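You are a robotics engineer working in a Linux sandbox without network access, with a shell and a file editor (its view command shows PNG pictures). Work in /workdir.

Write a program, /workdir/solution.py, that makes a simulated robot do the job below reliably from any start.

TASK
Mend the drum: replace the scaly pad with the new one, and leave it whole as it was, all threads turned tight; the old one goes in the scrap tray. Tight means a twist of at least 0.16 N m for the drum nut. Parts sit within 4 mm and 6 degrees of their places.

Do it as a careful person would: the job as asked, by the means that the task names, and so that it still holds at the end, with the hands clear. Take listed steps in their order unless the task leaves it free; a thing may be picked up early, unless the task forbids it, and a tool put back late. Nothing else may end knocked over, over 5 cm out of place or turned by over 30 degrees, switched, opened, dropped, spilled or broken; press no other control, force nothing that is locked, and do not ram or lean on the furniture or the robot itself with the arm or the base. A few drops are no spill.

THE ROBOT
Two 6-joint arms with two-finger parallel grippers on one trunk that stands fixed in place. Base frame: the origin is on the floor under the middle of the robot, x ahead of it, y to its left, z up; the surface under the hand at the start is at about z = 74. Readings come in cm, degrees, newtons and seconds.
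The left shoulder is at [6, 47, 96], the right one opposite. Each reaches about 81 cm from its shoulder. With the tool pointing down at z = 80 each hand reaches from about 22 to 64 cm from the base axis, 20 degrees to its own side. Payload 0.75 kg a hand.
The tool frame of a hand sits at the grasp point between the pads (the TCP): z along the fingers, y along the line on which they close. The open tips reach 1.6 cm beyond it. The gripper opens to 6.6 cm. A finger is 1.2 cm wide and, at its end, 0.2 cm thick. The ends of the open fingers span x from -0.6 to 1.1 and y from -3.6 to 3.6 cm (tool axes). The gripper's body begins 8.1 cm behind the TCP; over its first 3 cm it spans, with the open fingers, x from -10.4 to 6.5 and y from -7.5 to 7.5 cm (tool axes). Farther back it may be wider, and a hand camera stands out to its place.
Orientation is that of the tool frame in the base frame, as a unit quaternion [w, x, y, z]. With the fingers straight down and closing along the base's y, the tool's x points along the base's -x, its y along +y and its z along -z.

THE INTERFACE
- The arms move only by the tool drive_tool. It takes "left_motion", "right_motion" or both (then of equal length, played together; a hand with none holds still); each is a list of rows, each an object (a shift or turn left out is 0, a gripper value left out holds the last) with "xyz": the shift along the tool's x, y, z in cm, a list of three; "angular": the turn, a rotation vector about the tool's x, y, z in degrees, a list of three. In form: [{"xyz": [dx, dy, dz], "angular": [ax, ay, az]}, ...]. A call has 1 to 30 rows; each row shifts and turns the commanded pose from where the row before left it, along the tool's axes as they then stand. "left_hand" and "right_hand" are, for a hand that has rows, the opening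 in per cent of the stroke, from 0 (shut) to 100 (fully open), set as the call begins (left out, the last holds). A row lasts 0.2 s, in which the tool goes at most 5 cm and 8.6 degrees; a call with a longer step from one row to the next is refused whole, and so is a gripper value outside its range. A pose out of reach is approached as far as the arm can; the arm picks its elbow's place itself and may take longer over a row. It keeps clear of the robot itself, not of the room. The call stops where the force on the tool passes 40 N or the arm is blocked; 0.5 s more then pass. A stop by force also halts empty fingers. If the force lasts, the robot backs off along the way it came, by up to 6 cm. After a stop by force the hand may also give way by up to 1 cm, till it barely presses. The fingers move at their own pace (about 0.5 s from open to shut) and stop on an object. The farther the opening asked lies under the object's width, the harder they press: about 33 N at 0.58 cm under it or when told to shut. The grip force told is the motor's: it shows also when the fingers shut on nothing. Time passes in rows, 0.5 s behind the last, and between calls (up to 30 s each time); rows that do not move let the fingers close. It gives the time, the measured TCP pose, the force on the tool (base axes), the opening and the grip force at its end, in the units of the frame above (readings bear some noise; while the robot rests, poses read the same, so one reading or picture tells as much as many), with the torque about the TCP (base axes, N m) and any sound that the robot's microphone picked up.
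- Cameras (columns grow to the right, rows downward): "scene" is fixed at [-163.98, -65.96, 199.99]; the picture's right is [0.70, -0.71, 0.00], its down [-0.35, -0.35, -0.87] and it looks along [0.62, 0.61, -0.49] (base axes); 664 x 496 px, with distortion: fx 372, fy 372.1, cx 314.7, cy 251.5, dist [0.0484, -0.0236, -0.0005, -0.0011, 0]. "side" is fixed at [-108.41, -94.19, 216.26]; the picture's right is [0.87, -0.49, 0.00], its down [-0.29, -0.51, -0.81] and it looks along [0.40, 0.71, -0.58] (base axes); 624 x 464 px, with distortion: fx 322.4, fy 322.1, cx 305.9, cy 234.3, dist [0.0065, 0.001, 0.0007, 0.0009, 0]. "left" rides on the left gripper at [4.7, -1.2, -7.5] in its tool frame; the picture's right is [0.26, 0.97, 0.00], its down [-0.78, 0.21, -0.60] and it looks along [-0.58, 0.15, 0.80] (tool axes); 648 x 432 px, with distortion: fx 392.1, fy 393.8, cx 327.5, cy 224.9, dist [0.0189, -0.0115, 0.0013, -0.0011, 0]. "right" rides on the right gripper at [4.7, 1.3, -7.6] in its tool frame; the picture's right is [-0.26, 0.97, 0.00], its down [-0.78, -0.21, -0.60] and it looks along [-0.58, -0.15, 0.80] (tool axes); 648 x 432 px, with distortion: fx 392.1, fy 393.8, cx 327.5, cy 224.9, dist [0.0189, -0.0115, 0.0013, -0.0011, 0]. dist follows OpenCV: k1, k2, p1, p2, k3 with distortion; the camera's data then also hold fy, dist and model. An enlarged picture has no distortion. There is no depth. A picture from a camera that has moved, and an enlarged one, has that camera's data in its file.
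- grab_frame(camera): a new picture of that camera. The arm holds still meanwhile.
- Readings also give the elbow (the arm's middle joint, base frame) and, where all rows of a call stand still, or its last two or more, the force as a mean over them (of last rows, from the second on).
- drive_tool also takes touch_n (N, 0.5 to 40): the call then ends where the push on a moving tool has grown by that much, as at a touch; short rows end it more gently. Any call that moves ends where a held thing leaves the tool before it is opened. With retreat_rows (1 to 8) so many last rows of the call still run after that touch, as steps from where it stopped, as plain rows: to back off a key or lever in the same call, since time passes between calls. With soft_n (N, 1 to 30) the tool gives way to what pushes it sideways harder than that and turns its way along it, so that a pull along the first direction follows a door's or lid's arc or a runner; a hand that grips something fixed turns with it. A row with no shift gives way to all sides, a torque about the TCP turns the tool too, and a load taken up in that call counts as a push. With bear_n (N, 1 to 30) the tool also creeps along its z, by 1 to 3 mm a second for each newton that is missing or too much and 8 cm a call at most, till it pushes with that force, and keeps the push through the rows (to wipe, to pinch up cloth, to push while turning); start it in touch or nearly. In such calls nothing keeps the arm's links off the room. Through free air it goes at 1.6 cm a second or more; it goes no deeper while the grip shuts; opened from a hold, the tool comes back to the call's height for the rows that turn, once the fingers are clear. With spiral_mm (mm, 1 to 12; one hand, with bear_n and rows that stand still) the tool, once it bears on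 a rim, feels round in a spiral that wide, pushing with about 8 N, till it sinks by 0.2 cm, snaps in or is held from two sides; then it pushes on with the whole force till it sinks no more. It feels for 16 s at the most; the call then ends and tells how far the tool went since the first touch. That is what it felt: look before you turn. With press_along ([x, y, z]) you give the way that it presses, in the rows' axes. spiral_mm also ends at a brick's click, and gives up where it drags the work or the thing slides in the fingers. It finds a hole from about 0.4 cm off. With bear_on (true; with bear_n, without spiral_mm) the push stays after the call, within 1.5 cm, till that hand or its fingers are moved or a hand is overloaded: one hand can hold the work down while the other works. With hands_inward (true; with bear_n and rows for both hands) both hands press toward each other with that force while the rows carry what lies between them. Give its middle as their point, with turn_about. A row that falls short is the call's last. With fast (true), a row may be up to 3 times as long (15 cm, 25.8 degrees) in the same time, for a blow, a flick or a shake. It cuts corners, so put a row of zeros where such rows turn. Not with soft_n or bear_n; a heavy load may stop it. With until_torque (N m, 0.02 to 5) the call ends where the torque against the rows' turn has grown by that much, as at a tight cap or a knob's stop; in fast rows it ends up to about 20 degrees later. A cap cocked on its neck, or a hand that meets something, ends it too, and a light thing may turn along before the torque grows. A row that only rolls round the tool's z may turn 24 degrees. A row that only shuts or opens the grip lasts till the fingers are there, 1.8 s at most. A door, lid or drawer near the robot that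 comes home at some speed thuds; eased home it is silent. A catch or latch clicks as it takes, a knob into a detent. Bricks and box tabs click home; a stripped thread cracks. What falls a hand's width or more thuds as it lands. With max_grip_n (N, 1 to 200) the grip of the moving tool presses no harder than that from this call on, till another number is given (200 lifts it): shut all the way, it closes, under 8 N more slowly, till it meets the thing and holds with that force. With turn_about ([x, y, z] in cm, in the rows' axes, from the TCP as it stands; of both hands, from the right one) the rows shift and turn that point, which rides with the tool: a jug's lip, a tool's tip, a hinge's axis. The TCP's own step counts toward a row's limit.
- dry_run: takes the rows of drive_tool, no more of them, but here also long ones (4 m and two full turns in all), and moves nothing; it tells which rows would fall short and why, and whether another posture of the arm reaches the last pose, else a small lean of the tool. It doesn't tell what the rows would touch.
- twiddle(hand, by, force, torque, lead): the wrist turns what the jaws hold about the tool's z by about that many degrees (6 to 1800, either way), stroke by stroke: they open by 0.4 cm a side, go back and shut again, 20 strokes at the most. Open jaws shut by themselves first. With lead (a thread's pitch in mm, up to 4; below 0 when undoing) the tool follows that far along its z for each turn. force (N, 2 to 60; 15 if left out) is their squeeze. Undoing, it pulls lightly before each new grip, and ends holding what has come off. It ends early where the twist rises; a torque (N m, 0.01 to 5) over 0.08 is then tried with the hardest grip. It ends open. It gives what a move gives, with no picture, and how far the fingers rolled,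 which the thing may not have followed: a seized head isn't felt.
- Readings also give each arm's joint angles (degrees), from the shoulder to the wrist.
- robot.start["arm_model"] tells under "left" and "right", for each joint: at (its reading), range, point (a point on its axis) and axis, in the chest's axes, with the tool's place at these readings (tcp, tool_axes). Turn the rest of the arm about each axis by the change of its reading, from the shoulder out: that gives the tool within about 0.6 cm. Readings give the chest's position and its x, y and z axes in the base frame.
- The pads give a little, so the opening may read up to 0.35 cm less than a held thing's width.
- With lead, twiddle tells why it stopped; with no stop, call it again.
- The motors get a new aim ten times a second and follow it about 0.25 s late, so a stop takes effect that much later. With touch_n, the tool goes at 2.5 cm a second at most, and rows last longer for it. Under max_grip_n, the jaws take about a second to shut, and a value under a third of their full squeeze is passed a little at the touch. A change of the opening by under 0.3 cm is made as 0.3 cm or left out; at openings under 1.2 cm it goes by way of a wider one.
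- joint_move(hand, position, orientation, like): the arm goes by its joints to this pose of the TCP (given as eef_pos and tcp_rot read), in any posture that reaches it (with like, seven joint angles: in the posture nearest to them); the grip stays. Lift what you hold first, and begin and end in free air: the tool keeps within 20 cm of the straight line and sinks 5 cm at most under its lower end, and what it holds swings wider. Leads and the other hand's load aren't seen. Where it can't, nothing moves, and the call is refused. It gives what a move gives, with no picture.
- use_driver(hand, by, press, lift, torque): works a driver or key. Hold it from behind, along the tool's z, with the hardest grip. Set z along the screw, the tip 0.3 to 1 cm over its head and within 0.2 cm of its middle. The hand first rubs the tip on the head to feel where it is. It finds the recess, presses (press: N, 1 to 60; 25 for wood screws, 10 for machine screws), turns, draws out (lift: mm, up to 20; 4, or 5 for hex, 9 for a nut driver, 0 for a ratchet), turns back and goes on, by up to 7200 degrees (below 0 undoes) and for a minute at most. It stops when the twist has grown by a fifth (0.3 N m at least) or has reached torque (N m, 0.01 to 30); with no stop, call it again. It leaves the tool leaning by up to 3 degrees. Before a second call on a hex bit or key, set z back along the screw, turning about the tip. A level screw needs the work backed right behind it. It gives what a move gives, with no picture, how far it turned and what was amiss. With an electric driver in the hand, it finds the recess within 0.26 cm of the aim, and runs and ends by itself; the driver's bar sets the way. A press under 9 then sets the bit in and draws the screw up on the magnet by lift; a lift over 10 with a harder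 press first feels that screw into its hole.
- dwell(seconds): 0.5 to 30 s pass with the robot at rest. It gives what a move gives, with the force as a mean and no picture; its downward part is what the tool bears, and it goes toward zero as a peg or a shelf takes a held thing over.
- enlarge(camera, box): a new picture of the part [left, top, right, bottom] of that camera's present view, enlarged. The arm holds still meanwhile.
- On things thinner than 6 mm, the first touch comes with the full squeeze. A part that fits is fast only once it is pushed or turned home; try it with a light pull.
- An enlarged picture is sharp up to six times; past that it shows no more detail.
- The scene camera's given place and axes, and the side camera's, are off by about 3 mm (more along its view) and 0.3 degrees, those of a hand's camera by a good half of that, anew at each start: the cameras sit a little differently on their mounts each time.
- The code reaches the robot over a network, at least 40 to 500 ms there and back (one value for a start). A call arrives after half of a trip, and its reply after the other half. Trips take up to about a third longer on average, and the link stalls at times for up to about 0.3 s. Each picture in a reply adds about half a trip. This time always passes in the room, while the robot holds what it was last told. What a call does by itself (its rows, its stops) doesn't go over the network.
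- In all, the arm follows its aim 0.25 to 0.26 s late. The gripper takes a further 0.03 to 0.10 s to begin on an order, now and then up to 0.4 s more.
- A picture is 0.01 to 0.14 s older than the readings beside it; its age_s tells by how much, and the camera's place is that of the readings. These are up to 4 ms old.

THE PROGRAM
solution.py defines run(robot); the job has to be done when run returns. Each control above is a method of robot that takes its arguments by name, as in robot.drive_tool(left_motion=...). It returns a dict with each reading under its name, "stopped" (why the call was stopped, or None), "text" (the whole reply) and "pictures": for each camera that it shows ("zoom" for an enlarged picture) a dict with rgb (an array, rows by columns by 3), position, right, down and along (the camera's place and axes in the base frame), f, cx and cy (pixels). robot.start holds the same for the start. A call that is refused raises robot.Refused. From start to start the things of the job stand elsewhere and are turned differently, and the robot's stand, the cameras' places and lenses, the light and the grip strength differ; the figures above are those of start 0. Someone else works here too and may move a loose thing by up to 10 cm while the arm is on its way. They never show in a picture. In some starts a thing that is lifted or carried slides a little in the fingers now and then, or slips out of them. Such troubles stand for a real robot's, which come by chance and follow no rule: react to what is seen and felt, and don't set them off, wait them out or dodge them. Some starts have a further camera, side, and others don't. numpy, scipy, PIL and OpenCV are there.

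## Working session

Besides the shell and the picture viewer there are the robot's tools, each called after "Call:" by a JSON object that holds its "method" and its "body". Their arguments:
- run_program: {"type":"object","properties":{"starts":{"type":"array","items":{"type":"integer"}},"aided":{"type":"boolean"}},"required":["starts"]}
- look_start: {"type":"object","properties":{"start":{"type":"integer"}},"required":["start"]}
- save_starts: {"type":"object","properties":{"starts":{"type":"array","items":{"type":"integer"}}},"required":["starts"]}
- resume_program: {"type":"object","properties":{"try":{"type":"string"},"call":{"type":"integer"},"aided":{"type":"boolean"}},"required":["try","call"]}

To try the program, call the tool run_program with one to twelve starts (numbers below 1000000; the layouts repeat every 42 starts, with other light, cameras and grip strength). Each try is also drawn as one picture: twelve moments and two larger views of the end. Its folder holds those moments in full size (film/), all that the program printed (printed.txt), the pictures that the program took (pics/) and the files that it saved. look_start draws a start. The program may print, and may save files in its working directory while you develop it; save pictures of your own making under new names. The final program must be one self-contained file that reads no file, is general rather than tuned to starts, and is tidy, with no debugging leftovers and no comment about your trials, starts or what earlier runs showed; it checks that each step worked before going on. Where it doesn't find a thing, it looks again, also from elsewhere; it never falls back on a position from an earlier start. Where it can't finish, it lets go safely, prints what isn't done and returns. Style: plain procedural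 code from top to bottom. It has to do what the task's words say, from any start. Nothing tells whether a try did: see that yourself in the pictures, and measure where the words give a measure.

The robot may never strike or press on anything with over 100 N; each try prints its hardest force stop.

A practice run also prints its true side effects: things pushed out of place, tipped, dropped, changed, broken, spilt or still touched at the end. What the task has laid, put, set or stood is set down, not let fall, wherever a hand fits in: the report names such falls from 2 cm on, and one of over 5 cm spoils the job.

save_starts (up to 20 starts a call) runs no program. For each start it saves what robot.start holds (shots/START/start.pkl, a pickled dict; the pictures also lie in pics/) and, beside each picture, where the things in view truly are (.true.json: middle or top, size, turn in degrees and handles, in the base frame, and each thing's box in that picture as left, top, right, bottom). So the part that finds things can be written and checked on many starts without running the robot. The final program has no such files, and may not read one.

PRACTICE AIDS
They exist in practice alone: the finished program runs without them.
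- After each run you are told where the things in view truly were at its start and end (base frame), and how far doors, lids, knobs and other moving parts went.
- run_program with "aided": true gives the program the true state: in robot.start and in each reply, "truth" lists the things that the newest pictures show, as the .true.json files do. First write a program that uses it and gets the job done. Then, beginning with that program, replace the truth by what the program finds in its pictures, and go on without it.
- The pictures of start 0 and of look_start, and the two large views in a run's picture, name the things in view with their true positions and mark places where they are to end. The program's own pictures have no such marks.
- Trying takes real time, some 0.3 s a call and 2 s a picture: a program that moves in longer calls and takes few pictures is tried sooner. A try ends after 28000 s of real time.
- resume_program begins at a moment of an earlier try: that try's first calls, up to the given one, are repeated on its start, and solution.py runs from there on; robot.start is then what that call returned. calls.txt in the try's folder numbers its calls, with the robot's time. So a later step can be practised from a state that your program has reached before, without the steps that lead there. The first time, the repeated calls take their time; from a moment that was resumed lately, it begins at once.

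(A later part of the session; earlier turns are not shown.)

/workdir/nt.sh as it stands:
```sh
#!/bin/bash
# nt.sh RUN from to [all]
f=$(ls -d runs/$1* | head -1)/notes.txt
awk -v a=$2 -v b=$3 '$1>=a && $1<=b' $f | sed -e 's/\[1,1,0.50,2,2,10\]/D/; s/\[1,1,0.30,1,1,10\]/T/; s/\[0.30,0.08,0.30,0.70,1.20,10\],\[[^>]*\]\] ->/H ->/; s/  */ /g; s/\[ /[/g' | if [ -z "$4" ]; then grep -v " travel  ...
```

```bash
cd /workdir; ./nt.sh 029_start0 255 400 | grep -v "settle.*0.15,0.50,2. -> True"; echo; ./nt.sh 029_start3 340 610 | grep -v "settle.*0.15,0.50,2. -> True\|see_drum\|pinch\|ease\|slide\|grip"
```

```text
 257 456.5 dive [right,2.50] -> False (8) [45.31 -59.69 77.13] load 2.3
 260 460.5 ease [right] -> None (3) [45.31 -59.72 77.14] load -0.6
 262 464.0 set_down -> None (17) 
 266 470.8 find_tray -> [41.79 -32.21 75.6 ] (2) 
 268 474.0 locate [_,scaly pad,[41.39 -5.61 77.4 ],4,D,None] -> None (0) scaly pad [41.4, -6.0, 83.4] t0
 270 475.8 locate [_,scaly pad,[41.39 -5.61 77.4 ],4,D,None] -> <[41.27 -5.69 77.36] t[0.2 0.1] seen 1.00 sup 0.88> (0) scaly pad [41.4, -6.0, 83.4] t0
 270 475.8 search -> <[41.27 -5.69 77.36] t[0.2 0.1] seen 1.00 sup 0.88> (4) 
 273 481.7 settle [right,[44.72 -9.65 92.9 ],M,0.30,0.60,2] -> True (1) miss [0.07 0.07 0.13] [0.1 -0.2 -0.1]
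 275 484.8 settle [right,[44.72 -9.65 89.4 ],M,0.10,0.15,6] -> True (1) miss [0.01 0. -0.1 ] [-0.3 0.3 0.2]
 276 488.2 pinch_pad -> [[3.46 -3.96 12.04],M] (6) 
 284 499.8 slide -> True (8) 
 288 511.2 settle [right,[45.24 -36.16 88.84],M,0.30,0.40,4] -> True (1) miss [-0.08 0.08 0.4 ] [-0.4 0. -0.2]
 298 524.6 dive [right,2.50] -> False (10) [44.84 -36.3 87.49] load 2.9
 301 528.6 ease [right] -> None (3) [44.8 -36.28 87.49] load -0.2
 307 537.4 locate [_,scaly pad,[41.79 -32.21 75.6 ],4,D,None] -> None (0) scaly pad [41.0, -32.6, 81.6] t0
 309 539.2 locate [_,scaly pad,[41.79 -32.21 75.6 ],4,D,None] -> None (0) scaly pad [41.0, -32.6, 81.6] t0
 311 541.3 locate [_,scaly pad,[41.79 -32.21 75.6 ],4,D,None] -> None (0) scaly pad [41.0, -32.6, 81.6] t0
 313 543.4 locate [_,scaly pad,[41.79 -32.21 75.6 ],4,D,None] -> <[41.35 -32.27 75.89] t[-2.3 -0.5] seen 1.00 sup 0.56> (0) scaly pad [41.0, -32.6, 81.6] t0
 313 543.4 search -> <[41.35 -32.27 75.89] t[-2.3 -0.5] seen 1.00 sup 0.56> (9) 
 313 543.4 scrap_pad -> None (49) 
 315 547.1 refit [_,_,[41.39 -5.61 77.4 ],M,D,[[0.5 0. 0. ],[0.25 0.43 0. ],[-0.25 0.43 0. ],[-0.5 0. 0. ],[-0.25 -0.43 0. ],[0.25 -0.43 0. ]]] -> <[41.36 -5.74 77.44] t[-0.1 -0. ] seen 0.93
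 315 547.1 see_cage -> <[41.36 -5.74 77.44] t[-0.1 -0. ] seen 0.93 sup 0.77> (2) 
 318 554.0 refit [_,_,[41.55 -5.47 77.41],M,D,[[0.5 0. 0. ],[0.25 0.43 0. ],[-0.25 0.43 0. ],[-0.5 0. 0. ],[-0.25 -0.43 0. ],[0.25 -0.43 0. ]]] -> <[41.4 -5.6 77.37] t[-0.4 0.4] seen 1.00 su
 318 554.0 see_cage -> <[41.4 -5.6 77.37] t[-0.4 0.4] seen 1.00 sup 0.83> (2) 
 320 557.7 locate [_,new pad,[49.4 24.94 75.34],13,D,None] -> <[48.86 24.43 75.19] t[-0.2 0.2] seen 1.00 sup 0.99> (0) new pad [49.1, 24.1, 81.2] t0
 320 557.7 search -> <[48.86 24.43 75.19] t[-0.2 0.2] seen 1.00 sup 0.99> (2) 
 323 564.4 settle [left,[52.74 27.98 90.7 ],M,0.30,0.60,2] -> True (1) miss [-0.01 0.13 -0.02] [0.2 0.2 0. ]
 330 575.5 settle [left,[52.74 27.98 87.2 ],M,0.10,0.15,6] -> False (6) miss [0.13 -0.2 0.13] [-0.5 -0.4 0.3]
 331 579.0 pinch_pad -> [[3.88 3.56 12.01],M] (11) 
 339 597.0 settle [left,[45.43 -1.92 99.92],M,0.08,0.30,8] -> True (4) miss [0.01 -0.01 -0.07] [0.3 -0.3 -0.1]
 347 609.0 settle [left,[45.43 -1.92 98.6 ],M,0.15,0.50,2] -> False (2) miss [0.13 0.13 -0.06] [-0.1 -0.1 0.3]
 350 614.4 settle [left,[45.43 -1.92 97.38],M,0.15,0.50,2] -> False (2) miss [-0.49 -0.17 -0.73] [0.7 1.1 -0.2]
 358 626.8 slide -> True (14) 
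 360 629.5 dive [left,1.50] -> False (2) [45.43 -1.82 89.5 ] load 2.5
 363 633.5 ease [left] -> None (3) [45.37 -1.85 89.5 ] load 0.3
 368 642.1 fit_pad -> None (55) 
 372 649.7 refit [_,_,[41.39 -5.61 77.4 ],M,D,[[0.5 0. 0. ],[0.25 0.43 0. ],[-0.25 0.43 0. ],[-0.5 0. 0. ],[-0.25 -0.43 0. ],[0.25 -0.43 0. ]]] -> <[41.31 -5.54 77.46] t[0. -0.4] seen 1.00 s
 372 649.7 see_cage -> <[41.31 -5.54 77.46] t[0. -0.4] seen 1.00 sup 0.63> (2) 
 375 656.8 locate [_,end wheel,[45.2 -59.66 73.92],3] -> <[45.25 -59.73 73.99] t[0.2 0. ] seen 0.89 sup 0.96> (0) end wheel [44.5, -60.2, 75.4] t0
 377 661.1 settle [right,[45.29 -59.75 78.82],M,0.20,0.50,3] -> True (1) miss [0. -0.04 -0.05] [0.2 0.1 -0.1]
 381 667.3 settle [right,[45.29 -59.75 77.32],M,0.08,0.12,8] -> True (4) miss [-0.02 0.04 0.04] [0.3 0. -0.3]
 382 669.0 grip [right,0] -> 0.00 (1) 25.50
 384 672.7 x pinch Trouble('the fingers did not close on the end wheel as they should')
 384 672.7 x pick_up Trouble('the fingers did not close on the end wheel as they should')

 340 601.1 settle [left,[49.06 56.56 77.39],M,0.08,0.12,8] -> True (3) miss [-0.04 -0.02 -0.02] [-0.1 0.3 -0. ]
 343 604.8 refit [_,end wheel,[49.18 56.57 78.19],M,[0.30,0.08,0.20,0.15,0.15,10],[[0.24 0.05 0.35],[0.29 0.06 0.05],[0.34 0.08 -0.24],[0.39 0.09 -0.54],[-0.05 -0.01 0.3 ],[0. 0. 0.],[0.05 0
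 343 604.8 see_held [left,_] -> True (0) [0.55 -0. 3.25] [-9.6 0.3]
 343 604.8 pick_up -> None (11) 
 346 612.5 refit [_,end wheel,[41.85 4.15 98.06],M,[0.30,0.08,0.20,0.15,0.15,10],[[0.15 -0.2 0.34],[0.19 -0.23 0.04],[0.22 -0.26 -0.25],[0.26 -0.29 -0.55],[-0.03 0.03 0.3 ],[0. 0. 0.],[0.03 
 346 612.5 see_held [left,_] -> True (0) [0.55 -0. 3.25] [-9.6 0.3]
 349 617.7 settle [left,[41.97 4.41 98.5 ],M,0.05,0.20,8] -> True (2) miss [-0.02 0.02 0.01] [0.4 -0.1 0.1]
 357 628.4 dive [left,1.01] -> True (8) [41.87 4.4 97.46] load 0.1
 357 628.4 thread_on -> None (14) 
 363 637.1 dive [left,1.50] -> False (2) [41.95 4.46 91.95] load 2.8
 363 637.1 put_on -> None (20) 
 371 652.1 locate [_,thrust collar,[38.19 49.82 73.93],3] -> <[38.12 49.77 73.98] t[-1. -0.] seen 1.00 sup 0.80> (0) thrust collar [37.9, 49.4, 74.5] t0
 372 654.4 settle [left,[38.16 49.77 77.45],M,0.20,0.50,3] -> True (0) miss [0.16 0.05 -0.04] [0.1 -0.1 -0.5]
 376 661.1 settle [left,[38.16 49.77 75.95],M,0.08,0.12,8] -> True (4) miss [0.04 -0.02 0.03] [-0.1 0.5 0. ]
 379 665.0 refit [_,thrust collar,[38.22 49.62 78.11],M,[0.30,0.08,0.20,0.15,0.15,10],[[0.25 0.03 0.34],[0.29 0.03 0.05],[0.34 0.03 -0.25],[0.39 0.03 -0.55],[-0.05 -0. 0.3 ],[0. 0. 0.],[0.05
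 379 665.0 see_held [left,_] -> True (0) [0.35 0.02 2.01] [-8.6 0. ]
 379 665.0 pick_up -> None (12) 
 382 672.7 refit [_,thrust collar,[41.41 4.1 98.38],M,[0.30,0.08,0.20,0.15,0.15,10],[[0.16 -0.2 0.34],[0.19 -0.23 0.04],[0.22 -0.26 -0.26],[0.24 -0.29 -0.56],[-0.03 0.03 0.3 ],[0. 0. 0.],[0.
 382 672.7 see_held [left,_] -> True (0) [0.39 0.02 1.96] [-8.6 0. ]
 382 672.7 locate [_,end wheel,[41.99 4.42 88.6 ],1.50,D,_] -> <[41.89 4.46 88.6 ] t[0.1 0.1] seen 0.62 sup 0.87> (0) end wheel [41.4, 4.1, 90.0] t0
 387 680.8 settle [left,[41.94 4.39 98. ],M,0.05,0.20,8] -> True (4) miss [0.03 -0. 0.12] [-0.2 -0.2 0.2]
 396 693.1 dive [left,1.12] -> True (9) [42.04 4.37 96.94] load -0.6
 396 693.1 thread_on -> None (17) 
 402 701.9 dive [left,1.50] -> False (3) [42.05 4.38 93.33] load 4.6
 402 701.9 put_on -> None (23) 
 410 716.4 locate [_,drum nut,[35.77 61.67 73.81],3] -> <[35.81 61.78 73.9 ] t[-1.3 -0.8] seen 1.00 sup 0.81> (0) drum nut [35.6, 61.4, 74.7] t0
 411 718.6 settle [left,[35.84 61.8 77.48],M,0.20,0.50,3] -> True (0) miss [0.1 0.08 0.04] [0.3 -0.2 -0.5]
 413 722.0 settle [left,[35.84 61.8 75.98],M,0.08,0.12,8] -> True (2) miss [0.03 0.04 -0.02] [-0.1 -0. -0.2]
 416 726.0 refit [_,drum nut,[35.88 61.96 78.06],M,[0.30,0.08,0.20,0.15,0.15,10],[[0.22 0.11 0.34],[0.26 0.13 0.05],[0.31 0.16 -0.25],[0.35 0.18 -0.54],[-0.04 -0.02 0.3 ],[0. 0. 0.],[0.04 0.
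 416 726.0 see_held [left,_] -> True (0) [0.45 0.04 2.05] [-8.4 -0.3]
 416 726.0 pick_up -> None (10) 
 419 734.4 refit [_,drum nut,[41.62 4.41 98.21],M,[0.30,0.08,0.20,0.15,0.15,10],[[0.16 -0.2 0.33],[0.19 -0.23 0.04],[0.21 -0.26 -0.26],[0.24 -0.28 -0.56],[-0.03 0.03 0.3 ],[0. 0. 0.],[0.03 -
 419 734.4 see_held [left,_] -> True (0) [0.46 0.04 2.05] [-8.3 -0.3]
 419 734.4 locate [_,end wheel,[41.9 4.47 88.6 ],1.50,D,_] -> <[41.94 4.5 88.61] t[-0.3 0.5] seen 0.60 sup 0.82> (0) end wheel [41.4, 4.0, 90.0] t0
 427 747.0 settle [left,[42. 4.4 98.11],M,0.05,0.20,8] -> True (7) miss [-0.05 -0.01 -0.05] [0.1 0.1 0.1]
 431 752.3 dive [left,0.95] -> True (4) [42.06 4.38 96.83] load -0.9
 431 752.3 thread_on -> None (15) 
 440 764.5 dive [left,1.50] -> False (8) [41.92 4.5 95.21] load 2.7
 440 764.5 put_on -> None (24) 
 448 774.3 locate [_,end wheel,[41.91 4.54 88.61],2.50,D,_] -> <[42.02 4.37 88.64] t[0.2 0.2] seen 0.69 sup 0.72> (0) end wheel [41.4, 4.0, 90.0] t0
 448 774.3 refit [_,drum nut,[42.04 4.39 92.84],M,[0.04,0.04,0.30,0.30,0.30,10],[[-0. -0. -0.4],[0. 0. 0.4]]] -> <[42. 4.43 93.24] t[-0.2 0.1] seen 1.00 sup 0.79> (0) drum nut [41.5, 4.0, 93
 448 774.3 nut_height -> 93.21 (3) 
 451 780.8 roll [left,-148.68] -> True (1) j5 -150 twist -0.05 load -0.9 [42.36 4.37 95.26]
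 452 782.3 settle [left,[42.04 4.39 94.94],M,0.12,0.20,6] -> True (1) miss [-0.01 0.06 -0.03] [0.2 0.7 0.4]
 454 785.9 roll [left,100,0.12,24] -> True (1) j5 -51 twist 0.08 load 2.5 [41.94 4.47 94.86]
 455 787.8 roll [left,100,0.12,24] -> True (1) j5 49 twist 0.07 load 3.5 [41.99 4.46 94.82]
 456 789.8 roll [left,100,0.12,24] -> True (1) j5 149 twist 0.07 load 2.2 [41.99 4.45 94.77]
 458 795.1 roll [left,-299.59] -> True (1) j5 -149 twist -0.04 load -1.4 [41.75 4.51 94.52]
 459 796.7 settle [left,[42.04 4.39 94.84],M,0.12,0.20,6] -> True (1) miss [0.05 -0.05 0.08] [-0. -0.2 0.5]
 461 800.5 roll [left,100,0.12,24] -> True (1) j5 -50 twist 0.05 load -0.3 [41.94 4.36 94.98]
 462 802.5 roll [left,100,0.12,24] -> True (1) j5 50 twist 0.06 load 0.1 [41.97 4.33 94.98]
 463 804.4 roll [left,100,0.12,24] -> True (1) j5 149 twist 0.05 load -0.4 [42. 4.33 94.93]
 465 809.7 roll [left,-299.89] -> True (1) j5 -149 twist -0.04 load 0.0 [42. 4.3 95.09]
 466 811.3 settle [left,[42.04 4.39 94.74],M,0.12,0.20,6] -> True (1) miss [-0. -0.04 -0.08] [0. -0.1 0.7]
 468 815.0 roll [left,100,0.12,24] -> True (1) j5 -50 twist 0.06 load 0.5 [41.91 4.37 94.61]
 469 816.9 roll [left,100,0.12,24] -> True (1) j5 50 twist 0.05 load -0.3 [42.05 4.54 94.58]
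 470 819.0 roll [left,100,0.12,24] -> True (1) j5 150 twist 0.09 load 1.4 [42.22 4.39 94.56]
 472 824.6 roll [left,-300.12] -> True (1) j5 -149 twist -0.03 load -0.1 [42.17 4.53 94.32]
 473 826.1 settle [left,[42.04 4.39 94.63],M,0.12,0.20,6] -> True (1) miss [0.03 -0.04 0.06] [0.1 -0.1 0.5]
 475 829.8 roll [left,100,0.12,24] -> True (1) j5 -50 twist 0.04 load 1.1 [41.99 4.32 94.7 ]
 476 831.9 roll [left,100,0.12,24] -> True (1) j5 50 twist 0.08 load -0.2 [41.9 4.3 94.73]
 477 833.9 roll [left,100,0.12,24] -> True (1) j5 149 twist 0.05 load -0.6 [41.99 4.29 94.66]
 479 839.2 roll [left,-299.79] -> True (1) j5 -149 twist -0.02 load -1.0 [41.97 4.14 95.26]
 482 844.0 settle [left,[42.04 4.39 94.53],M,0.12,0.20,6] -> True (3) miss [0.01 -0.1 0.07] [-0.4 -0.2 0. ]
 484 847.7 roll [left,100,0.12,24] -> True (1) j5 -49 twist 0.07 load 1.0 [41.9 4.38 94.61]
 485 849.7 roll [left,100,0.12,24] -> True (1) j5 51 twist 0.07 load 0.0 [41.93 4.4 94.62]
 486 851.8 roll [left,98.97,0.12,24] -> True (1) j5 150 twist 0.09 load -1.3 [41.87 4.45 94.6 ]
 488 857.2 roll [left,-300.36] -> True (1) j5 -149 twist -0.02 load -0.5 [41.88 4.35 94.78]
 490 860.4 settle [left,[42.04 4.39 94.42],M,0.12,0.20,6] -> True (2) miss [-0.02 -0.07 0.05] [-0.3 -0.3 0.1]
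 492 863.4 roll [left,15,0.12,15] -> True (1) j5 -134 twist 0.03 load -0.4 [41.94 4.39 94.53]
 493 864.9 roll [left,15,0.12,15] -> True (1) j5 -119 twist 0.11 load 0.4 [41.91 4.41 94.53]
 494 866.2 roll [left,15,0.12,15] -> True (1) j5 -104 twist 0.09 load -0.3 [41.9 4.41 94.54]
 495 867.5 roll [left,15,0.12,15] -> True (1) j5 -89 twist 0.08 load 0.1 [41.88 4.43 94.54]
 496 868.9 roll [left,15,0.12,15] -> True (1) j5 -74 twist 0.07 load -0.2 [41.87 4.46 94.62]
 497 870.2 roll [left,15,0.12,15] -> True (1) j5 -59 twist 0.07 load -0.7 [41.92 4.46 94.64]
 498 871.5 roll [left,15,0.12,15] -> True (1) j5 -44 twist 0.10 load 0.0 [41.92 4.46 94.64]
 499 872.9 roll [left,15,0.12,15] -> True (1) j5 -29 twist 0.06 load -0.1 [41.92 4.46 94.65]
 500 874.2 roll [left,15,0.12,15] -> True (1) j5 -14 twist 0.10 load -0.2 [41.93 4.45 94.63]
 501 875.5 roll [left,15,0.12,15] -> True (1) j5 1 twist 0.14 load -0.5 [41.98 4.41 94.64]
 502 876.9 roll [left,15,0.12,15] -> True (1) j5 16 twist 0.10 load 0.8 [41.99 4.35 94.62]
 503 878.2 roll [left,15,0.12,15] -> True (1) j5 31 twist 0.07 load 0.2 [41.94 4.41 94.6 ]
 504 879.6 roll [left,15,0.12,15] -> True (1) j5 46 twist 0.09 load -0.3 [41.93 4.42 94.6 ]
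 505 880.9 roll [left,15,0.12,15] -> True (1) j5 61 twist 0.11 load 0.1 [41.93 4.41 94.6 ]
 506 882.2 roll [left,15,0.12,15] -> True (1) j5 76 twist 0.09 load -0.0 [41.92 4.42 94.59]
 507 883.6 roll [left,15,0.12,15] -> True (1) j5 91 twist 0.06 load 0.0 [41.92 4.42 94.59]
 508 885.0 roll [left,15,0.12,15] -> True (1) j5 106 twist 0.11 load -0.3 [41.91 4.43 94.59]
 509 886.3 roll [left,15,0.12,15] -> True (1) j5 121 twist 0.09 load -0.4 [41.91 4.45 94.59]
 510 887.6 roll [left,15,0.12,15] -> True (1) j5 136 twist 0.08 load -0.5 [41.91 4.47 94.6 ]
 512 892.8 roll [left,-286.19] -> True (1) j5 -149 twist -0.07 load 0.6 [41.98 4.37 94.62]
 513 894.3 settle [left,[42.04 4.39 94.33],M,0.12,0.20,6] -> True (1) miss [0.05 0.07 -0.2 ] [0.4 -0.2 0.9]
 515 897.4 roll [left,15,0.12,15] -> True (1) j5 -135 twist 0.09 load 0.1 [42.08 4.38 94.11]
 516 898.7 roll [left,15,0.12,15] -> True (1) j5 -120 twist 0.03 load -0.5 [42.07 4.38 94.09]
 517 900.0 roll [left,15,0.12,15] -> True (1) j5 -106 twist 0.12 load 1.4 [42.09 4.37 94.1 ]
 518 901.3 roll [left,15,0.12,15] -> True (1) j5 -91 twist 0.10 load 2.2 [42.08 4.35 94.08]
 519 902.7 roll [left,15,0.12,15] -> True (1) j5 -75 twist 0.07 load -0.2 [42.07 4.36 94.08]
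 520 904.0 roll [left,15,0.12,15] -> True (1) j5 -61 twist 0.07 load 1.9 [42.08 4.34 94.09]
 521 905.4 roll [left,15,0.12,15] -> True (1) j5 -45 twist 0.07 load 1.5 [42.09 4.33 94.09]
 522 906.6 roll [left,15,0.12,15] -> True (1) j5 -30 twist 0.08 load 1.7 [42.07 4.34 94.07]
 523 908.1 roll [left,15,0.12,15] -> True (1) j5 -16 twist 0.06 load 1.0 [42.04 4.35 94.07]
 524 909.4 roll [left,15,0.12,15] -> True (1) j5 -1 twist 0.11 load -0.0 [42.04 4.36 94.05]
 525 910.7 roll [left,15,0.12,15] -> True (1) j5 14 twist 0.07 load 0.2 [42.05 4.36 94.05]
 526 912.2 roll [left,15,0.12,15] -> True (1) j5 29 twist 0.06 load 1.8 [42.03 4.35 94.06]
 527 913.5 roll [left,15,0.12,15] -> True (1) j5 44 twist 0.08 load 1.4 [42.04 4.35 94.05]
 528 914.7 roll [left,15,0.12,15] -> True (1) j5 60 twist 0.05 load -0.0 [42.04 4.36 94.05]
 529 916.1 roll [left,15,0.12,15] -> True (1) j5 75 twist 0.08 load -0.2 [42.04 4.38 94.03]
 530 917.5 roll [left,15,0.12,15] -> True (1) j5 90 twist 0.07 load 0.2 [42.07 4.39 94.01]
 531 918.9 roll [left,15,0.12,15] -> True (1) j5 104 twist 0.07 load -0.4 [42.08 4.39 94.02]
 532 920.2 roll [left,15,0.12,15] -> True (1) j5 120 twist 0.09 load 0.3 [42.09 4.37 94.02]
 533 921.6 roll [left,15,0.12,15] -> True (1) j5 135 twist 0.02 load 0.1 [42.08 4.36 94.01]
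 535 927.6 roll [left,-284.60] -> True (1) j5 -149 twist -0.03 load -0.1 [42.09 4.37 94.01]
 537 930.7 settle [left,[42.04 4.39 94.23],M,0.12,0.20,6] -> True (2) miss [0.03 0.09 -0.11] [0.4 0.2 -0. ]
 539 933.7 roll [left,15,0.12,15] -> True (1) j5 -134 twist 0.08 load 2.1 [42.08 4.43 94.12]
 540 935.0 roll [left,15,0.12,15] -> True (1) j5 -119 twist 0.06 load 1.9 [42.09 4.42 94.11]
 541 936.3 roll [left,15,0.12,15] -> True (1) j5 -104 twist 0.07 load 1.0 [42.09 4.43 94.1 ]
 542 937.6 roll [left,15,0.12,15] -> True (1) j5 -89 twist 0.06 load 2.2 [42.1 4.43 94.09]
 543 938.9 roll [left,15,0.12,15] -> True (1) j5 -74 twist 0.13 load 2.1 [42.11 4.43 94.08]
 544 940.2 roll [left,15,0.12,15] -> True (1) j5 -59 twist 0.10 load 1.2 [42.14 4.44 94.07]
 545 941.5 roll [left,15,0.12,15] -> True (1) j5 -44 twist 0.31 load 0.3 [42.22 4.42 94.07]
 546 942.7 roll [left,4,0.12] -> True (1) j5 -40 twist 0.33 load 2.4 [42.21 4.41 94.07]
 547 944.0 roll [left,4,0.12] -> True (1) j5 -36 twist 0.35 load 3.7 [42.21 4.41 94.06]
 550 949.4 roll [left,36.11] -> True (1) j5 0 twist 0.06 load 1.1 [42.17 4.44 93.97]
 554 953.8 locate [_,end wheel,[42.04 4.39 88.64],2.50,D,_] -> <[42.08 4.41 88.62] t[-0.2 -0.1] seen 0.62 sup 0.73> (0) end wheel [41.6, 4.0, 90.0] t0
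 554 953.8 refit [_,drum nut,[42.07 4.4 92.82],M,[0.04,0.04,0.30,0.30,0.30,10],[[-0. -0. -0.4],[0. 0. 0.4]]] -> <[41.99 4.43 92.53] t[-0.2 0.1] seen 1.00 sup 0.80> (0) drum nut [41.5, 4.0, 9
 554 953.8 nut_height -> 92.51 (3) 
 554 953.8 tighten -> None (109) 
 557 961.8 locate [_,axle bush,[34.18 54.78 74.03],3] -> <[34.2 54.75 74.07] t[-0. 0.2] seen 1.00 sup 0.75> (0) axle bush [34.1, 54.5, 74.9] t0
 558 964.0 settle [left,[34.24 54.76 77.79],M,0.20,0.50,3] -> True (0) miss [0.04 0.1 -0.01] [-0.2 -0. -0. ]
 561 969.1 settle [left,[34.24 54.76 76.29],M,0.08,0.12,8] -> True (3) miss [-0. -0.05 -0.02] [-0.2 0.4 0.3]
 564 972.7 refit [_,axle bush,[34.18 54.92 78.32],M,[0.30,0.08,0.20,0.15,0.15,10],[[0.23 0.07 0.35],[0.28 0.08 0.05],[0.33 0.1 -0.24],[0.38 0.11 -0.54],[-0.05 -0.02 0.3 ],[0. 0. 0.],[0.05 0.
 564 972.7 see_held [left,_] -> True (0) [0.36 0.02 2.22] [-9.6 0.1]
 564 972.7 pick_up -> None (10) 
 567 980.4 refit [_,axle bush,[41.91 4.38 97.88],M,[0.30,0.08,0.20,0.15,0.15,10],[[0.16 -0.2 0.34],[0.19 -0.23 0.04],[0.22 -0.26 -0.25],[0.25 -0.29 -0.55],[-0.03 0.03 0.3 ],[0. 0. 0.],[0.03 
 567 980.4 see_held [left,_] -> True (0) [0.37 0.02 2.21] [-9.6 0.1]
 567 980.4 locate [_,end wheel,[42.07 4.4 88.62],1.50,D,_] -> <[41.99 4.52 88.56] t[-0.3 -0.2] seen 0.62 sup 0.80> (0) end wheel [41.6, 4.0, 90.0] t0
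 569 984.3 settle [left,[41.95 4.49 98.2 ],M,0.05,0.20,8] -> True (1) miss [0.03 -0.03 -0.08] [0.2 0.4 0. ]
 578 996.5 dive [left,0.92] -> True (9) [42.05 4.45 97.03] load 0.1
 578 996.5 thread_on -> None (14) 
 581 1000.5 dive [left,1.50] -> False (3) [42.09 4.38 96.38] load 2.7
 581 1000.5 put_on -> None (17) 
 587 1007.2 !! ['heard: snap']
 587 1008.6 press_home -> None (6) 
 599 1024.1 locate [_,end wheel,[41.96 4.5 88.56],2.50,D,_] -> <[42.06 4.37 88.67] t[-0.3 0. ] seen 0.72 sup 0.79> (0) end wheel [41.5, 4.0, 90.0] t0
```

```bash
cd /workdir; ls; wc -l src/*; cat mk.sh nt.sh; cat exp.py; cat dev_tail.py
```

```text
an1.py
an10.py
an2.py
an3.py
an4.py
an5.py
an6.py
an7.py
an8.py
an9.py
base.py
bund.py
common1.py
ctl1.py
dev.py
dev_tail.py
exp.py
exp1.py
exp2.py
jt.py
kin.py
lib.py
mk.sh
mont.py
nt.sh
pics
runs
shots
show.py
sol.py
solution.py
src
start0
t1.py
t2.py
t3.py
t4.py
t5.py
t6.py
t7.py
t8.py
t9.py
tmp
top.py
vis0.py
   76 src/a_head.py
  248 src/b_arm.py
  282 src/c_eye.py
   70 src/d_calib.py
   64 src/e_survey.py
  298 src/f_parts.py
   90 src/g_pads.py
   69 src/h_job.py
 1197 total
#!/bin/bash
cd /workdir; cat src/[a-y]_*.py > sol.py; cat sol.py ${1:-exp.py} dev_tail.py > solution.py; python3 -m pyflakes sol.py 2>/dev/null; python3 -c "import ast;ast.parse(open('solution.py').read())"
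#!/bin/bash
# nt.sh RUN from to [all]
f=$(ls -d runs/$1* | head -1)/notes.txt
awk -v a=$2 -v b=$3 '$1>=a && $1<=b' $f | sed -e 's/\[1,1,0.50,2,2,10\]/D/; s/\[1,1,0.30,1,1,10\]/T/; s/\[0.30,0.08,0.30,0.70,1.20,10\],\[[^>]*\]\] ->/H ->/; s/  */ /g; s/\[ /[/g' | if [ -z "$4" ]; then grep -v " travel .*True\| > \|let_go\| grip .*,[1-9]"; else cat; fi | cut -c1-190
TRACE_ENTER = ['calibrate', 'choose_places', 'search', 'find_tray', 'see_drum', 'pinch', 'lift_off', 'set_down', 'pick_up', 'thread_on', 'put_on', 'hold_down', 'pull_bush', 'unscrew', 'tighten', 'press_home', 'nut_height', 'pinch_pad', 'scrap_pad', 'fit_pad', 'see_cage', 'let_go', 'slide']


# ======== development wrapper ========
import pickle, time, functools, os
np.set_printoptions(precision=2, suppress=True, linewidth=200)
class Log:
    def __init__(s, robot):
        s.robot = robot; s.n = 0; s.start = robot.start; s.Refused = robot.Refused; s.truth = {}
        s.f = open('log.pkl', 'wb'); s.put(0, 'start', {}, robot.start)
    def put(s, n, name, k, r):
        d = dict(r)
        if 'pictures' in d:
            d['pictures'] = {c: dict(p, rgb=cv2.imencode('.png', p['rgb'])[1]) for c, p in d['pictures'].items()}
        if name == 'grab_frame' and hasattr(link, 'arms'):
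            d['arms'] = {a.name: dict(offset=a.offset, eye=getattr(a, 'eye', None), drum=a.drum, drum_axes=a.drum_axes, holds=a.holds and dict(vars(a.holds), part=a.holds.part.name)) for a in link.arms}
        d['where'] = list(STACK)
        pickle.dump((n, name, k, d), s.f); s.f.flush()
        for t in r.get('truth') or []: s.truth[t['name']] = t
    def __getattr__(s, name):
        f = getattr(s.robot, name)
        def g(**k):
            s.n += 1
            r = f(**k); s.put(s.n, name, k, r)
            ex = [l for l in r['text'].split('\n') if l.startswith(('heard', 'stopped')) or 'out of reach' in l]
            if ex: note('!!', [e[:170] for e in ex])
            return r
        return g
STACK = []
NOTES = open('notes.txt', 'w')
def short(x):
    if isinstance(x, SimpleNamespace):
        if hasattr(x, 'support'): return '<%s t%s seen %.2f sup %.2f>' % (x.p, np.round(np.degrees(x.rot[:2, 2]), 1), x.seen, x.support)
        return getattr(x, 'name', '_')
    if isinstance(x, (list, tuple)): return '[' + ','.join(short(y) for y in x) + ']'
    if isinstance(x, np.ndarray) and x.size > 6: return 'M'
    if isinstance(x, (float, np.floating)): return '%.2f' % x
    return str(x)
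def note(*a):
    NOTES.write('%4d %6.1f %s%s\n' % (link.robot.n, link.now['clock'], ' ' * len(STACK), ' '.join(x if isinstance(x, str) else short(x) if not isinstance(x, list) else str(x) for x in a))); NOTES.flush()
def trace(name, enter=False, after=None):
    f = globals()[name]
    @functools.wraps(f)
    def g(*a, **k):
        if enter: note('>', name, short(a))
        STACK.append(name); n0 = link.robot.n
        try: r = f(*a, **k)
        except Trouble as e:
            STACK.pop(); note('x', name, repr(e)); raise
        STACK.pop(); note(name, '' if enter else short(a), '->', short(r), '(%d)' % (link.robot.n - n0), after(r, *a) if after else '')
        return r
    globals()[name] = g
def tru(name):
    t = link.robot.truth.get(name)
    return '%s %s t%s' % (name, t['centre'], t['tilt']) if t else ''
def miss(r, arm, p, rot, *a):
    P, R = pose(arm); return 'miss %s %s' % (P - p, np.round(turn_vector(R @ rot.T), 1))
for n in TRACE_ENTER:
    if n in globals(): trace(n, True)
trace('locate', after=lambda r, v, part, *a: tru(part.name)); trace('refit', after=lambda r, v, part, *a: tru(getattr(part, 'name', '')))
trace('roll', after=lambda r, arm, *a: 'j5 %.0f twist %.2f load %.1f %s' % (wound(arm), twist(arm), load(arm), pose(arm)[0])); trace('see_held', after=lambda r, arm, *a: '%s %s' % (arm.holds.p, np.round(np.degrees(arm.holds.rot[:2, 2]), 1)))
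trace('settle', after=miss); trace('travel', after=miss); trace('grip', after=lambda r, arm, *a: link.now[arm.name + '_grip_force'])
trace('dive', after=lambda r, arm, *a: '%s load %.1f' % (pose(arm)[0], load(arm))); trace('ease', after=lambda r, arm, *a: '%s load %.1f' % (pose(arm)[0], load(arm)))
trace('fit_offsets', after=lambda r, arms: ' '.join('%s %s' % (a.offset, a.drum) for a in arms) + ' maxres %.1f' % abs(r[6 * len(arms):]).max())
_run = globals().get('run'); _new_arm = new_arm
def new_arm(*a):
    arm = _new_arm(*a); link.arms = [x for x in getattr(link, 'arms', []) if x.name != arm.name] + [arm]; return arm
def run(robot):
    log = Log(robot); link.robot = log; link.now = robot.start; t = time.process_time()
    try: (globals().get('experiment') or _run)(log)
    finally: print('calls', log.n, 'clock', link.now['clock'], 'cpu %.0f' % (time.process_time() - t))
```

```bash
cd /workdir; cat src/a_head.py src/b_arm.py
```

```text
"""Mend the drum: take off bush, nut, collar and wheel, change the pad, and build it up again.

Lengths are in cm, angles in degrees. The arms read their joints some degrees wrong, so each
arm is first calibrated on the drum's wheel, and every part is measured by a hand camera right
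before it is gripped or put in place.
"""
from types import SimpleNamespace

import cv2
import numpy as np
from scipy.ndimage import gaussian_filter1d
from scipy.optimize import least_squares
from scipy.spatial.transform import Rotation

UP = np.array([0., 0., 1.])
UPRIGHT = np.eye(3)
TABLE = 74.0
BOARD = TABLE + 1.2
PIN_TOP = TABLE + 21.6
CARRY = TABLE + 28
STROKE = 6.6
PITCH = 10
PINCH = np.array([.25, 0, 1.2])
TOUCH = 2.2
THREAD = .125
NUT_RUN = .8
TIGHT = .27

# Parts as stacks of cylinders (radius, from, to), measured from their foot. "rings" are further
# edges (x, y, radius, height), "face" is the round face to search for (radius, height), "tint"
# is ln(red/green), ln(blue/green), and "seat" is the foot's height on the drum.
HOLES = [(2.6 * np.cos(a), 2.6 * np.sin(a), .79, 1.2) for a in np.radians(np.arange(0, 360, 60))]
WHEEL = SimpleNamespace(name='end wheel', solids=[(6.8, .8, 1.2), (1.2, 1.2, 2.8)], rings=HOLES + [(0, 0, 1.2, 2.8)],
                        face=(6.8, 1.2), bore=3.5, tint=(-.14, .08), seat=TABLE + 14.6, width=2.25, pinch=2.1, mouth=.8, catch=.3)
COLLAR = SimpleNamespace(name='thrust collar', solids=[(1.1, 0, 1.)], rings=[(0, 0, 1.1, 1.), (0, 0, .55, 1.)],
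                         face=(1.1, 1.), bore=.5, tint=(.85, -.36), seat=TABLE + 17.4, width=2.05, pinch=.75, mouth=0, catch=.25)
NUT = SimpleNamespace(name='drum nut', solids=[(1.47, .3, 1.4)], rings=[(0, 0, 1.47, 1.4), (0, 0, .42, 1.4)],
                      face=(1.47, 1.4), bore=.45, tint=(.25, -.87), seat=TABLE + 18.4, width=2.78, pinch=.85, mouth=0, catch=.17)
BUSH = SimpleNamespace(name='axle bush', solids=[(.85, 0, 1.75), (.7, 1.75, 1.9)], rings=[],
                       face=(.8, 1.8), bore=0, tint=(.03, -.08), seat=TABLE + 20.05, width=1.6, pinch=1., mouth=0, catch=.14)
PAD = SimpleNamespace(name='new pad', solids=[(6.2, .2, 11.8)], rings=[(0, 0, 6.2, 11.8), (0, 0, 4.27, 11.8)],
                      face=(6.2, 11.8), bore=4.4, tint=(-.42, .18), seat=TABLE + 3.4)
OLD_PAD = SimpleNamespace(**dict(vars(PAD), name='scaly pad', tint=(.2, -.35)))
CAGE = SimpleNamespace(solids=[(6.8, -.4, 0), (.3, 16.6, 18.1)], rings=[(0, 0, 4.1, 9.5)])
TRAY_TINT = (.97, -.13)
TABLE_TINT = (-.07, -.02)

# How far a part may be from where it is expected: three shifts and three turns, as fit() takes them.
UNKNOWN = (3, 3, 2, 5, 5, 10)
ON_TABLE = (1, 1, .3, 1, 1, 10)
ON_DRUM = (1, 1, .5, 2, 2, 10)
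IN_HAND = (.3, .08, .2, .15, .15, 10)
ON_AXLE = (.04, .04, .3, .3, .3, 10)

# Shares of a fitted outline that must lie on edges.
FAIR, GOOD = .55, .8

# The camera's place and the edges of the open fingers (outer edge, tip, inner edge) on the right hand.
MOUNT = np.array([4.7, 1.25, -7.55])
FINGERS = np.array([[[1.081, -4.433, 0], [.885, -3.267, 1.551], [-.138, -3.267, 1.551], [-1.381, -3.741, -1]],
                    [[1.137, 4.249, 0], [.919, 3.289, 1.552], [-.127, 3.278, 1.551], [-1.478, 3.692, -1]]])

# How far each joint trails its command, held back by friction.
SLACK = np.array([.3, .7, .5, .15, .05, .3])
JOINTS = [0, 1, 3, 4, 5, 6]

link = SimpleNamespace(robot=None, now=None, heard='')


class Trouble(Exception):
    """A step did not work."""


class Lost(Trouble):
    """The hand no longer holds its part."""


# ---------------------------------------------------------------- kinematics

def turn(vector):
    return cv2.Rodrigues(np.radians(np.asarray(vector, float)))[0]


def turn_vector(matrix):
    return Rotation.from_matrix(matrix).as_rotvec(degrees=True)


def heading(angle):
    return np.array([np.cos(np.radians(angle)), np.sin(np.radians(angle)), 0])


def at_height(point, z):
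    return np.array([point[0], point[1], z], float)


def new_arm(name, start):
    model = start['arm_model'][name]
    chest = np.array(start['chest position'], float)
    axes = np.array(model['axis'], float)[JOINTS]
    points = np.array(model['point'], float)[JOINTS] + chest
    arm = SimpleNamespace(
        name=name, side=1 if name == 'left' else -1, at=np.array(model['at'], float)[JOINTS],
        limits=np.array(model['range'], float)[JOINTS], axes=axes / np.linalg.norm(axes, axis=1)[:, None],
        points=points, shoulder=points[1], tcp=np.array(model['tcp']) + chest,
        frame=Rotation.from_matrix(np.array(model['tool_axes']).T).as_matrix(),
        offset=np.zeros(6), lag=np.zeros(6), sightings=[], drum=None, drum_axes=UPRIGHT, holds=None)
    return arm


def forward(arm, q):
    """Tool position, tool axes and Jacobian (per degree) at the joint angles q."""
    rot, shift, axes, points = np.eye(3), np.zeros(3), [], []
    for axis, point, angle in zip(arm.axes, arm.points, q - arm.at):
        axes.append(rot @ axis)
        points.append(rot @ point + shift)
        step = turn(axis * angle)
        shift = shift + rot @ (point - step @ point)
        rot = rot @ step
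    p = rot @ arm.tcp + shift
    return p, rot @ arm.frame, np.vstack([np.radians(np.cross(axes, p - np.array(points)).T), np.array(axes).T])


def read_pose(arm):
    w, x, y, z = link.now[arm.name + '_tcp_rot']
    return np.array(link.now[arm.name + '_eef_pos'], float), Rotation.from_quat([x, y, z, w]).as_matrix()


def joints(arm):
    """The joint readings, refined by the more finely given tool position."""
    q = np.array(link.now[arm.name + '_joint angles'], float)[JOINTS]
    p, rot = read_pose(arm)
    p0, rot0, jacobian = forward(arm, q)
    weight = np.array([100, 100, 100, 24, 24, 24.])
    miss = np.r_[p - p0, turn_vector(rot @ rot0.T)]
    return q + np.linalg.lstsq(np.vstack([jacobian * weight[:, None], 28 * np.eye(6)]),
                               np.r_[miss * weight, np.zeros(6)], rcond=None)[0]


def pose(arm):
    """Where the tool truly is, as far as the calibration tells."""
    return forward(arm, joints(arm) + arm.offset)[:2]


def inverse(arm, p, rot, q):
    """Joint readings, near q, at which the tool truly has the given pose."""
    for _ in range(60):
        p0, rot0, jacobian = forward(arm, q + arm.offset)
        miss = np.r_[p - p0, turn_vector(rot @ rot0.T)]
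        if np.abs(miss).max() < 1e-3:
            break
        step = np.linalg.solve(jacobian.T @ jacobian + 1e-5 * np.eye(6), jacobian.T @ miss)
        q = np.clip(q + step * min(1, 15 / np.abs(step).max()), arm.limits[:, 0] + 3, arm.limits[:, 1] - 3)
    return q


def bearing(arm, point):
    return np.degrees(np.arctan2(point[1] - arm.shoulder[1], point[0] - arm.shoulder[0]))


def pointing(yaw, pitch):
    """Tool axes for fingers that point down, raised by pitch toward the direction yaw."""
    return turn([0, 0, yaw]) @ turn([0, -pitch, 0]) @ np.diag([-1., 1., -1.])


def stretch(arm, p, rot):
    """Distance from the shoulder to the wrist."""
    return np.linalg.norm(p - 20 * rot[:, 2] - arm.shoulder)


# ---------------------------------------------------------------- motion

def drive(arm, rows, opening=None, **options):
    """Play the rows. False if the arm was stopped or fell short."""
    if opening is not None:
        options[arm.name + '_hand'] = float(np.clip(100 * opening / STROKE, 0, 100))
    for first in range(0, len(rows), 30):
        link.now = link.robot.drive_tool(**{arm.name + '_motion': rows[first:first + 30]}, **options)
        text = link.now['text']
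        link.heard += ''.join(line for line in text.splitlines() if line.startswith('heard'))
        if link.now['stopped']:
            arm.lag = np.zeros(6)
            if 'left the tool' in link.now['stopped']:
                raise Lost('a part slipped out of the fingers')
            return False
        if 'out of reach' in text:
            return False
    return True


def rows_between(arm, q0, q1, step):
    """Rows that lead on a straight line from the pose at q0 to the pose at q1."""
    (p0, rot, _), (p1, rot1, _) = forward(arm, q0), forward(arm, q1)
    twist = turn_vector(rot.T @ rot1)
    count = int(max(1, np.ceil(np.linalg.norm(p1 - p0) / step), np.ceil(np.linalg.norm(twist) / min(8.4, 5 * step))))
    rows = []
    for _ in range(count):
        rows.append({'xyz': (rot.T @ (p1 - p0) / count).tolist(), 'angular': (twist / count).tolist()})
        rot = rot @ turn(twist / count)
    return rows


def travel(arm, p, rot, step=3., **options):
    """One straight move, with the joints' lag allowed for; it ends within some millimetres."""
    q = joints(arm)
    p0, rot0 = pose(arm)
    twist = turn_vector(rot @ rot0.T)
    count = int(max(1, np.ceil(np.linalg.norm(p - p0) / step), np.ceil(np.linalg.norm(twist) / 7)))
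    rows = []
    for share in np.arange(1, count + 1) / count:
        after = inverse(arm, p0 + share * (p - p0), turn(share * twist) @ rot0, q)
        lag = np.clip(arm.lag + 6 * (after - q), -SLACK, SLACK)
        rows += rows_between(arm, q + arm.lag, after + lag, 1.6 * step)
        q, arm.lag = after, lag
    return drive(arm, rows, **options)


def nudge(arm, change, first=np.zeros(6), **options):
    """Change the joints' commands a little, the part "first" ahead of the rest, and keep track of their lag."""
    q = joints(arm)
    rows = rows_between(arm, q, q + first, 1.6) if np.abs(first).max() > .25 else []
    rows += rows_between(arm, q + first * bool(rows), q + change, .6)
    done = drive(arm, rows + [{}], **options)
    moved = joints(arm) - q
    if done:
        arm.lag = np.where(np.abs(moved) > .15, SLACK * np.sign(moved), np.clip(arm.lag + change - moved, -SLACK, SLACK))
    return done, moved


def settle(arm, p, rot, across=.05, along=.12, tries=14, **options):
    """Bring the tool to a nearby pose, moving as few joints as will do. False if it didn't get there."""
    weight = np.array([50, 50, 20, 1.7, 1.7, 1.7])
    for attempt in range(tries + 1):
        p0, rot0, jacobian = forward(arm, joints(arm) + arm.offset)
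        miss = np.r_[p - p0, turn_vector(rot @ rot0.T)]
        if np.hypot(*miss[:2]) < across and abs(miss[2]) < along and np.linalg.norm(miss[3:]) < 1.3:
            return True
        if attempt == tries:
            break
        best = np.inf
        for choice in np.ndindex(2, 2, 2, 2):
            used = np.flatnonzero(choice[:3] + (1, 1) + choice[3:])
            system = np.vstack([jacobian[:, used] * weight[:, None], .3 * np.eye(len(used))])
            wish = np.r_[miss * weight, np.zeros(len(used))]
            x = np.linalg.lstsq(system, wish, rcond=None)[0]
            cost = ((system @ x - wish) ** 2).sum() + .7 * len(used)
            if cost < best:
                best, need = cost, np.zeros(6)
                need[used] = x
        take_up = np.where(need != 0, .9 * SLACK * np.sign(need) - arm.lag, -.3 * arm.lag)
        done, moved = nudge(arm, .9 * need + take_up, take_up, **options)
        if not done:
            break
        stuck = (np.abs(need) > .1) & (np.abs(moved) < .1)
        arm.lag -= stuck * np.sign(need) * SLACK * .25
    return False


def grip(arm, opening, force=200):
    drive(arm, [{}] * 3, opening, max_grip_n=force)
    return link.now[arm.name + '_opening']


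def load(arm):
    """The torque (N m) with which the shoulder's lifting joint is pushed up."""
    column = forward(arm, joints(arm))[2][:, 1]
    wrench = np.r_[np.degrees(link.now[arm.name + '_ft_force']) / 100, link.now[arm.name + '_wrist_torque']]
    return column @ wrench * np.sign(column[2])


def heave(arm, angle):
    """Raise (or lower) the arm by its lifting joint alone, which keeps the tool from straying sideways."""
    change = np.zeros(6)
    change[1] = angle * np.sign(forward(arm, joints(arm))[2][2, 1])
    return nudge(arm, change)[0]


def dive(arm, depth, limit=TOUCH):
    """Sink in small steps. True if the tool got that deep, False if it met something before."""
    bottom = pose(arm)[0][2] - depth
    for _ in range(30):
        if not heave(arm, -.3) or load(arm) > limit:
            break
        if pose(arm)[0][2] < bottom:
            return True
    return False


def ease(arm, rise=0.):
    """Take the pressure off whatever the tool bears on, and rise by so much."""
    top = pose(arm)[0][2] + rise
    for _ in range(20):
        if load(arm) < .3 * TOUCH and (not rise or pose(arm)[0][2] > top):
            break
        heave(arm, .5)


def reach(arm, p, rot, step=3., **options):
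    """Travel to a pose; it is trouble if the arm doesn't get there."""
    for _ in range(2):
        travel(arm, p, rot, step, **options)
        there, axes = pose(arm)
        if np.linalg.norm(there - p) < 1.6 and np.linalg.norm(turn_vector(axes @ rot.T)) < 7:
            return
        if link.now['stopped']:
            break
    raise Trouble('the %s arm could not get to %s' % (arm.name, np.round(p)))


def go_over(arm, p, rot, **options):
    """Go to a pose by way of a height that clears the drum."""
    here, axes = pose(arm)
    far = np.linalg.norm((p - here)[:2]) > 12
    height = max(CARRY if far else min(here[2], p[2]), p[2] if p[2] < CARRY else CARRY)
    if here[2] < height - 1.5:
        reach(arm, at_height(here, height), axes)
    if p[2] < height - 1.5:
        reach(arm, at_height(p, height), rot)
    reach(arm, p, rot, **options)


def rest(arm):
    yaw = -20 * arm.side
    go_over(arm, at_height(arm.shoulder + 32 * heading(yaw), TABLE + 36), pointing(yaw, 0), opening=STROKE)
```

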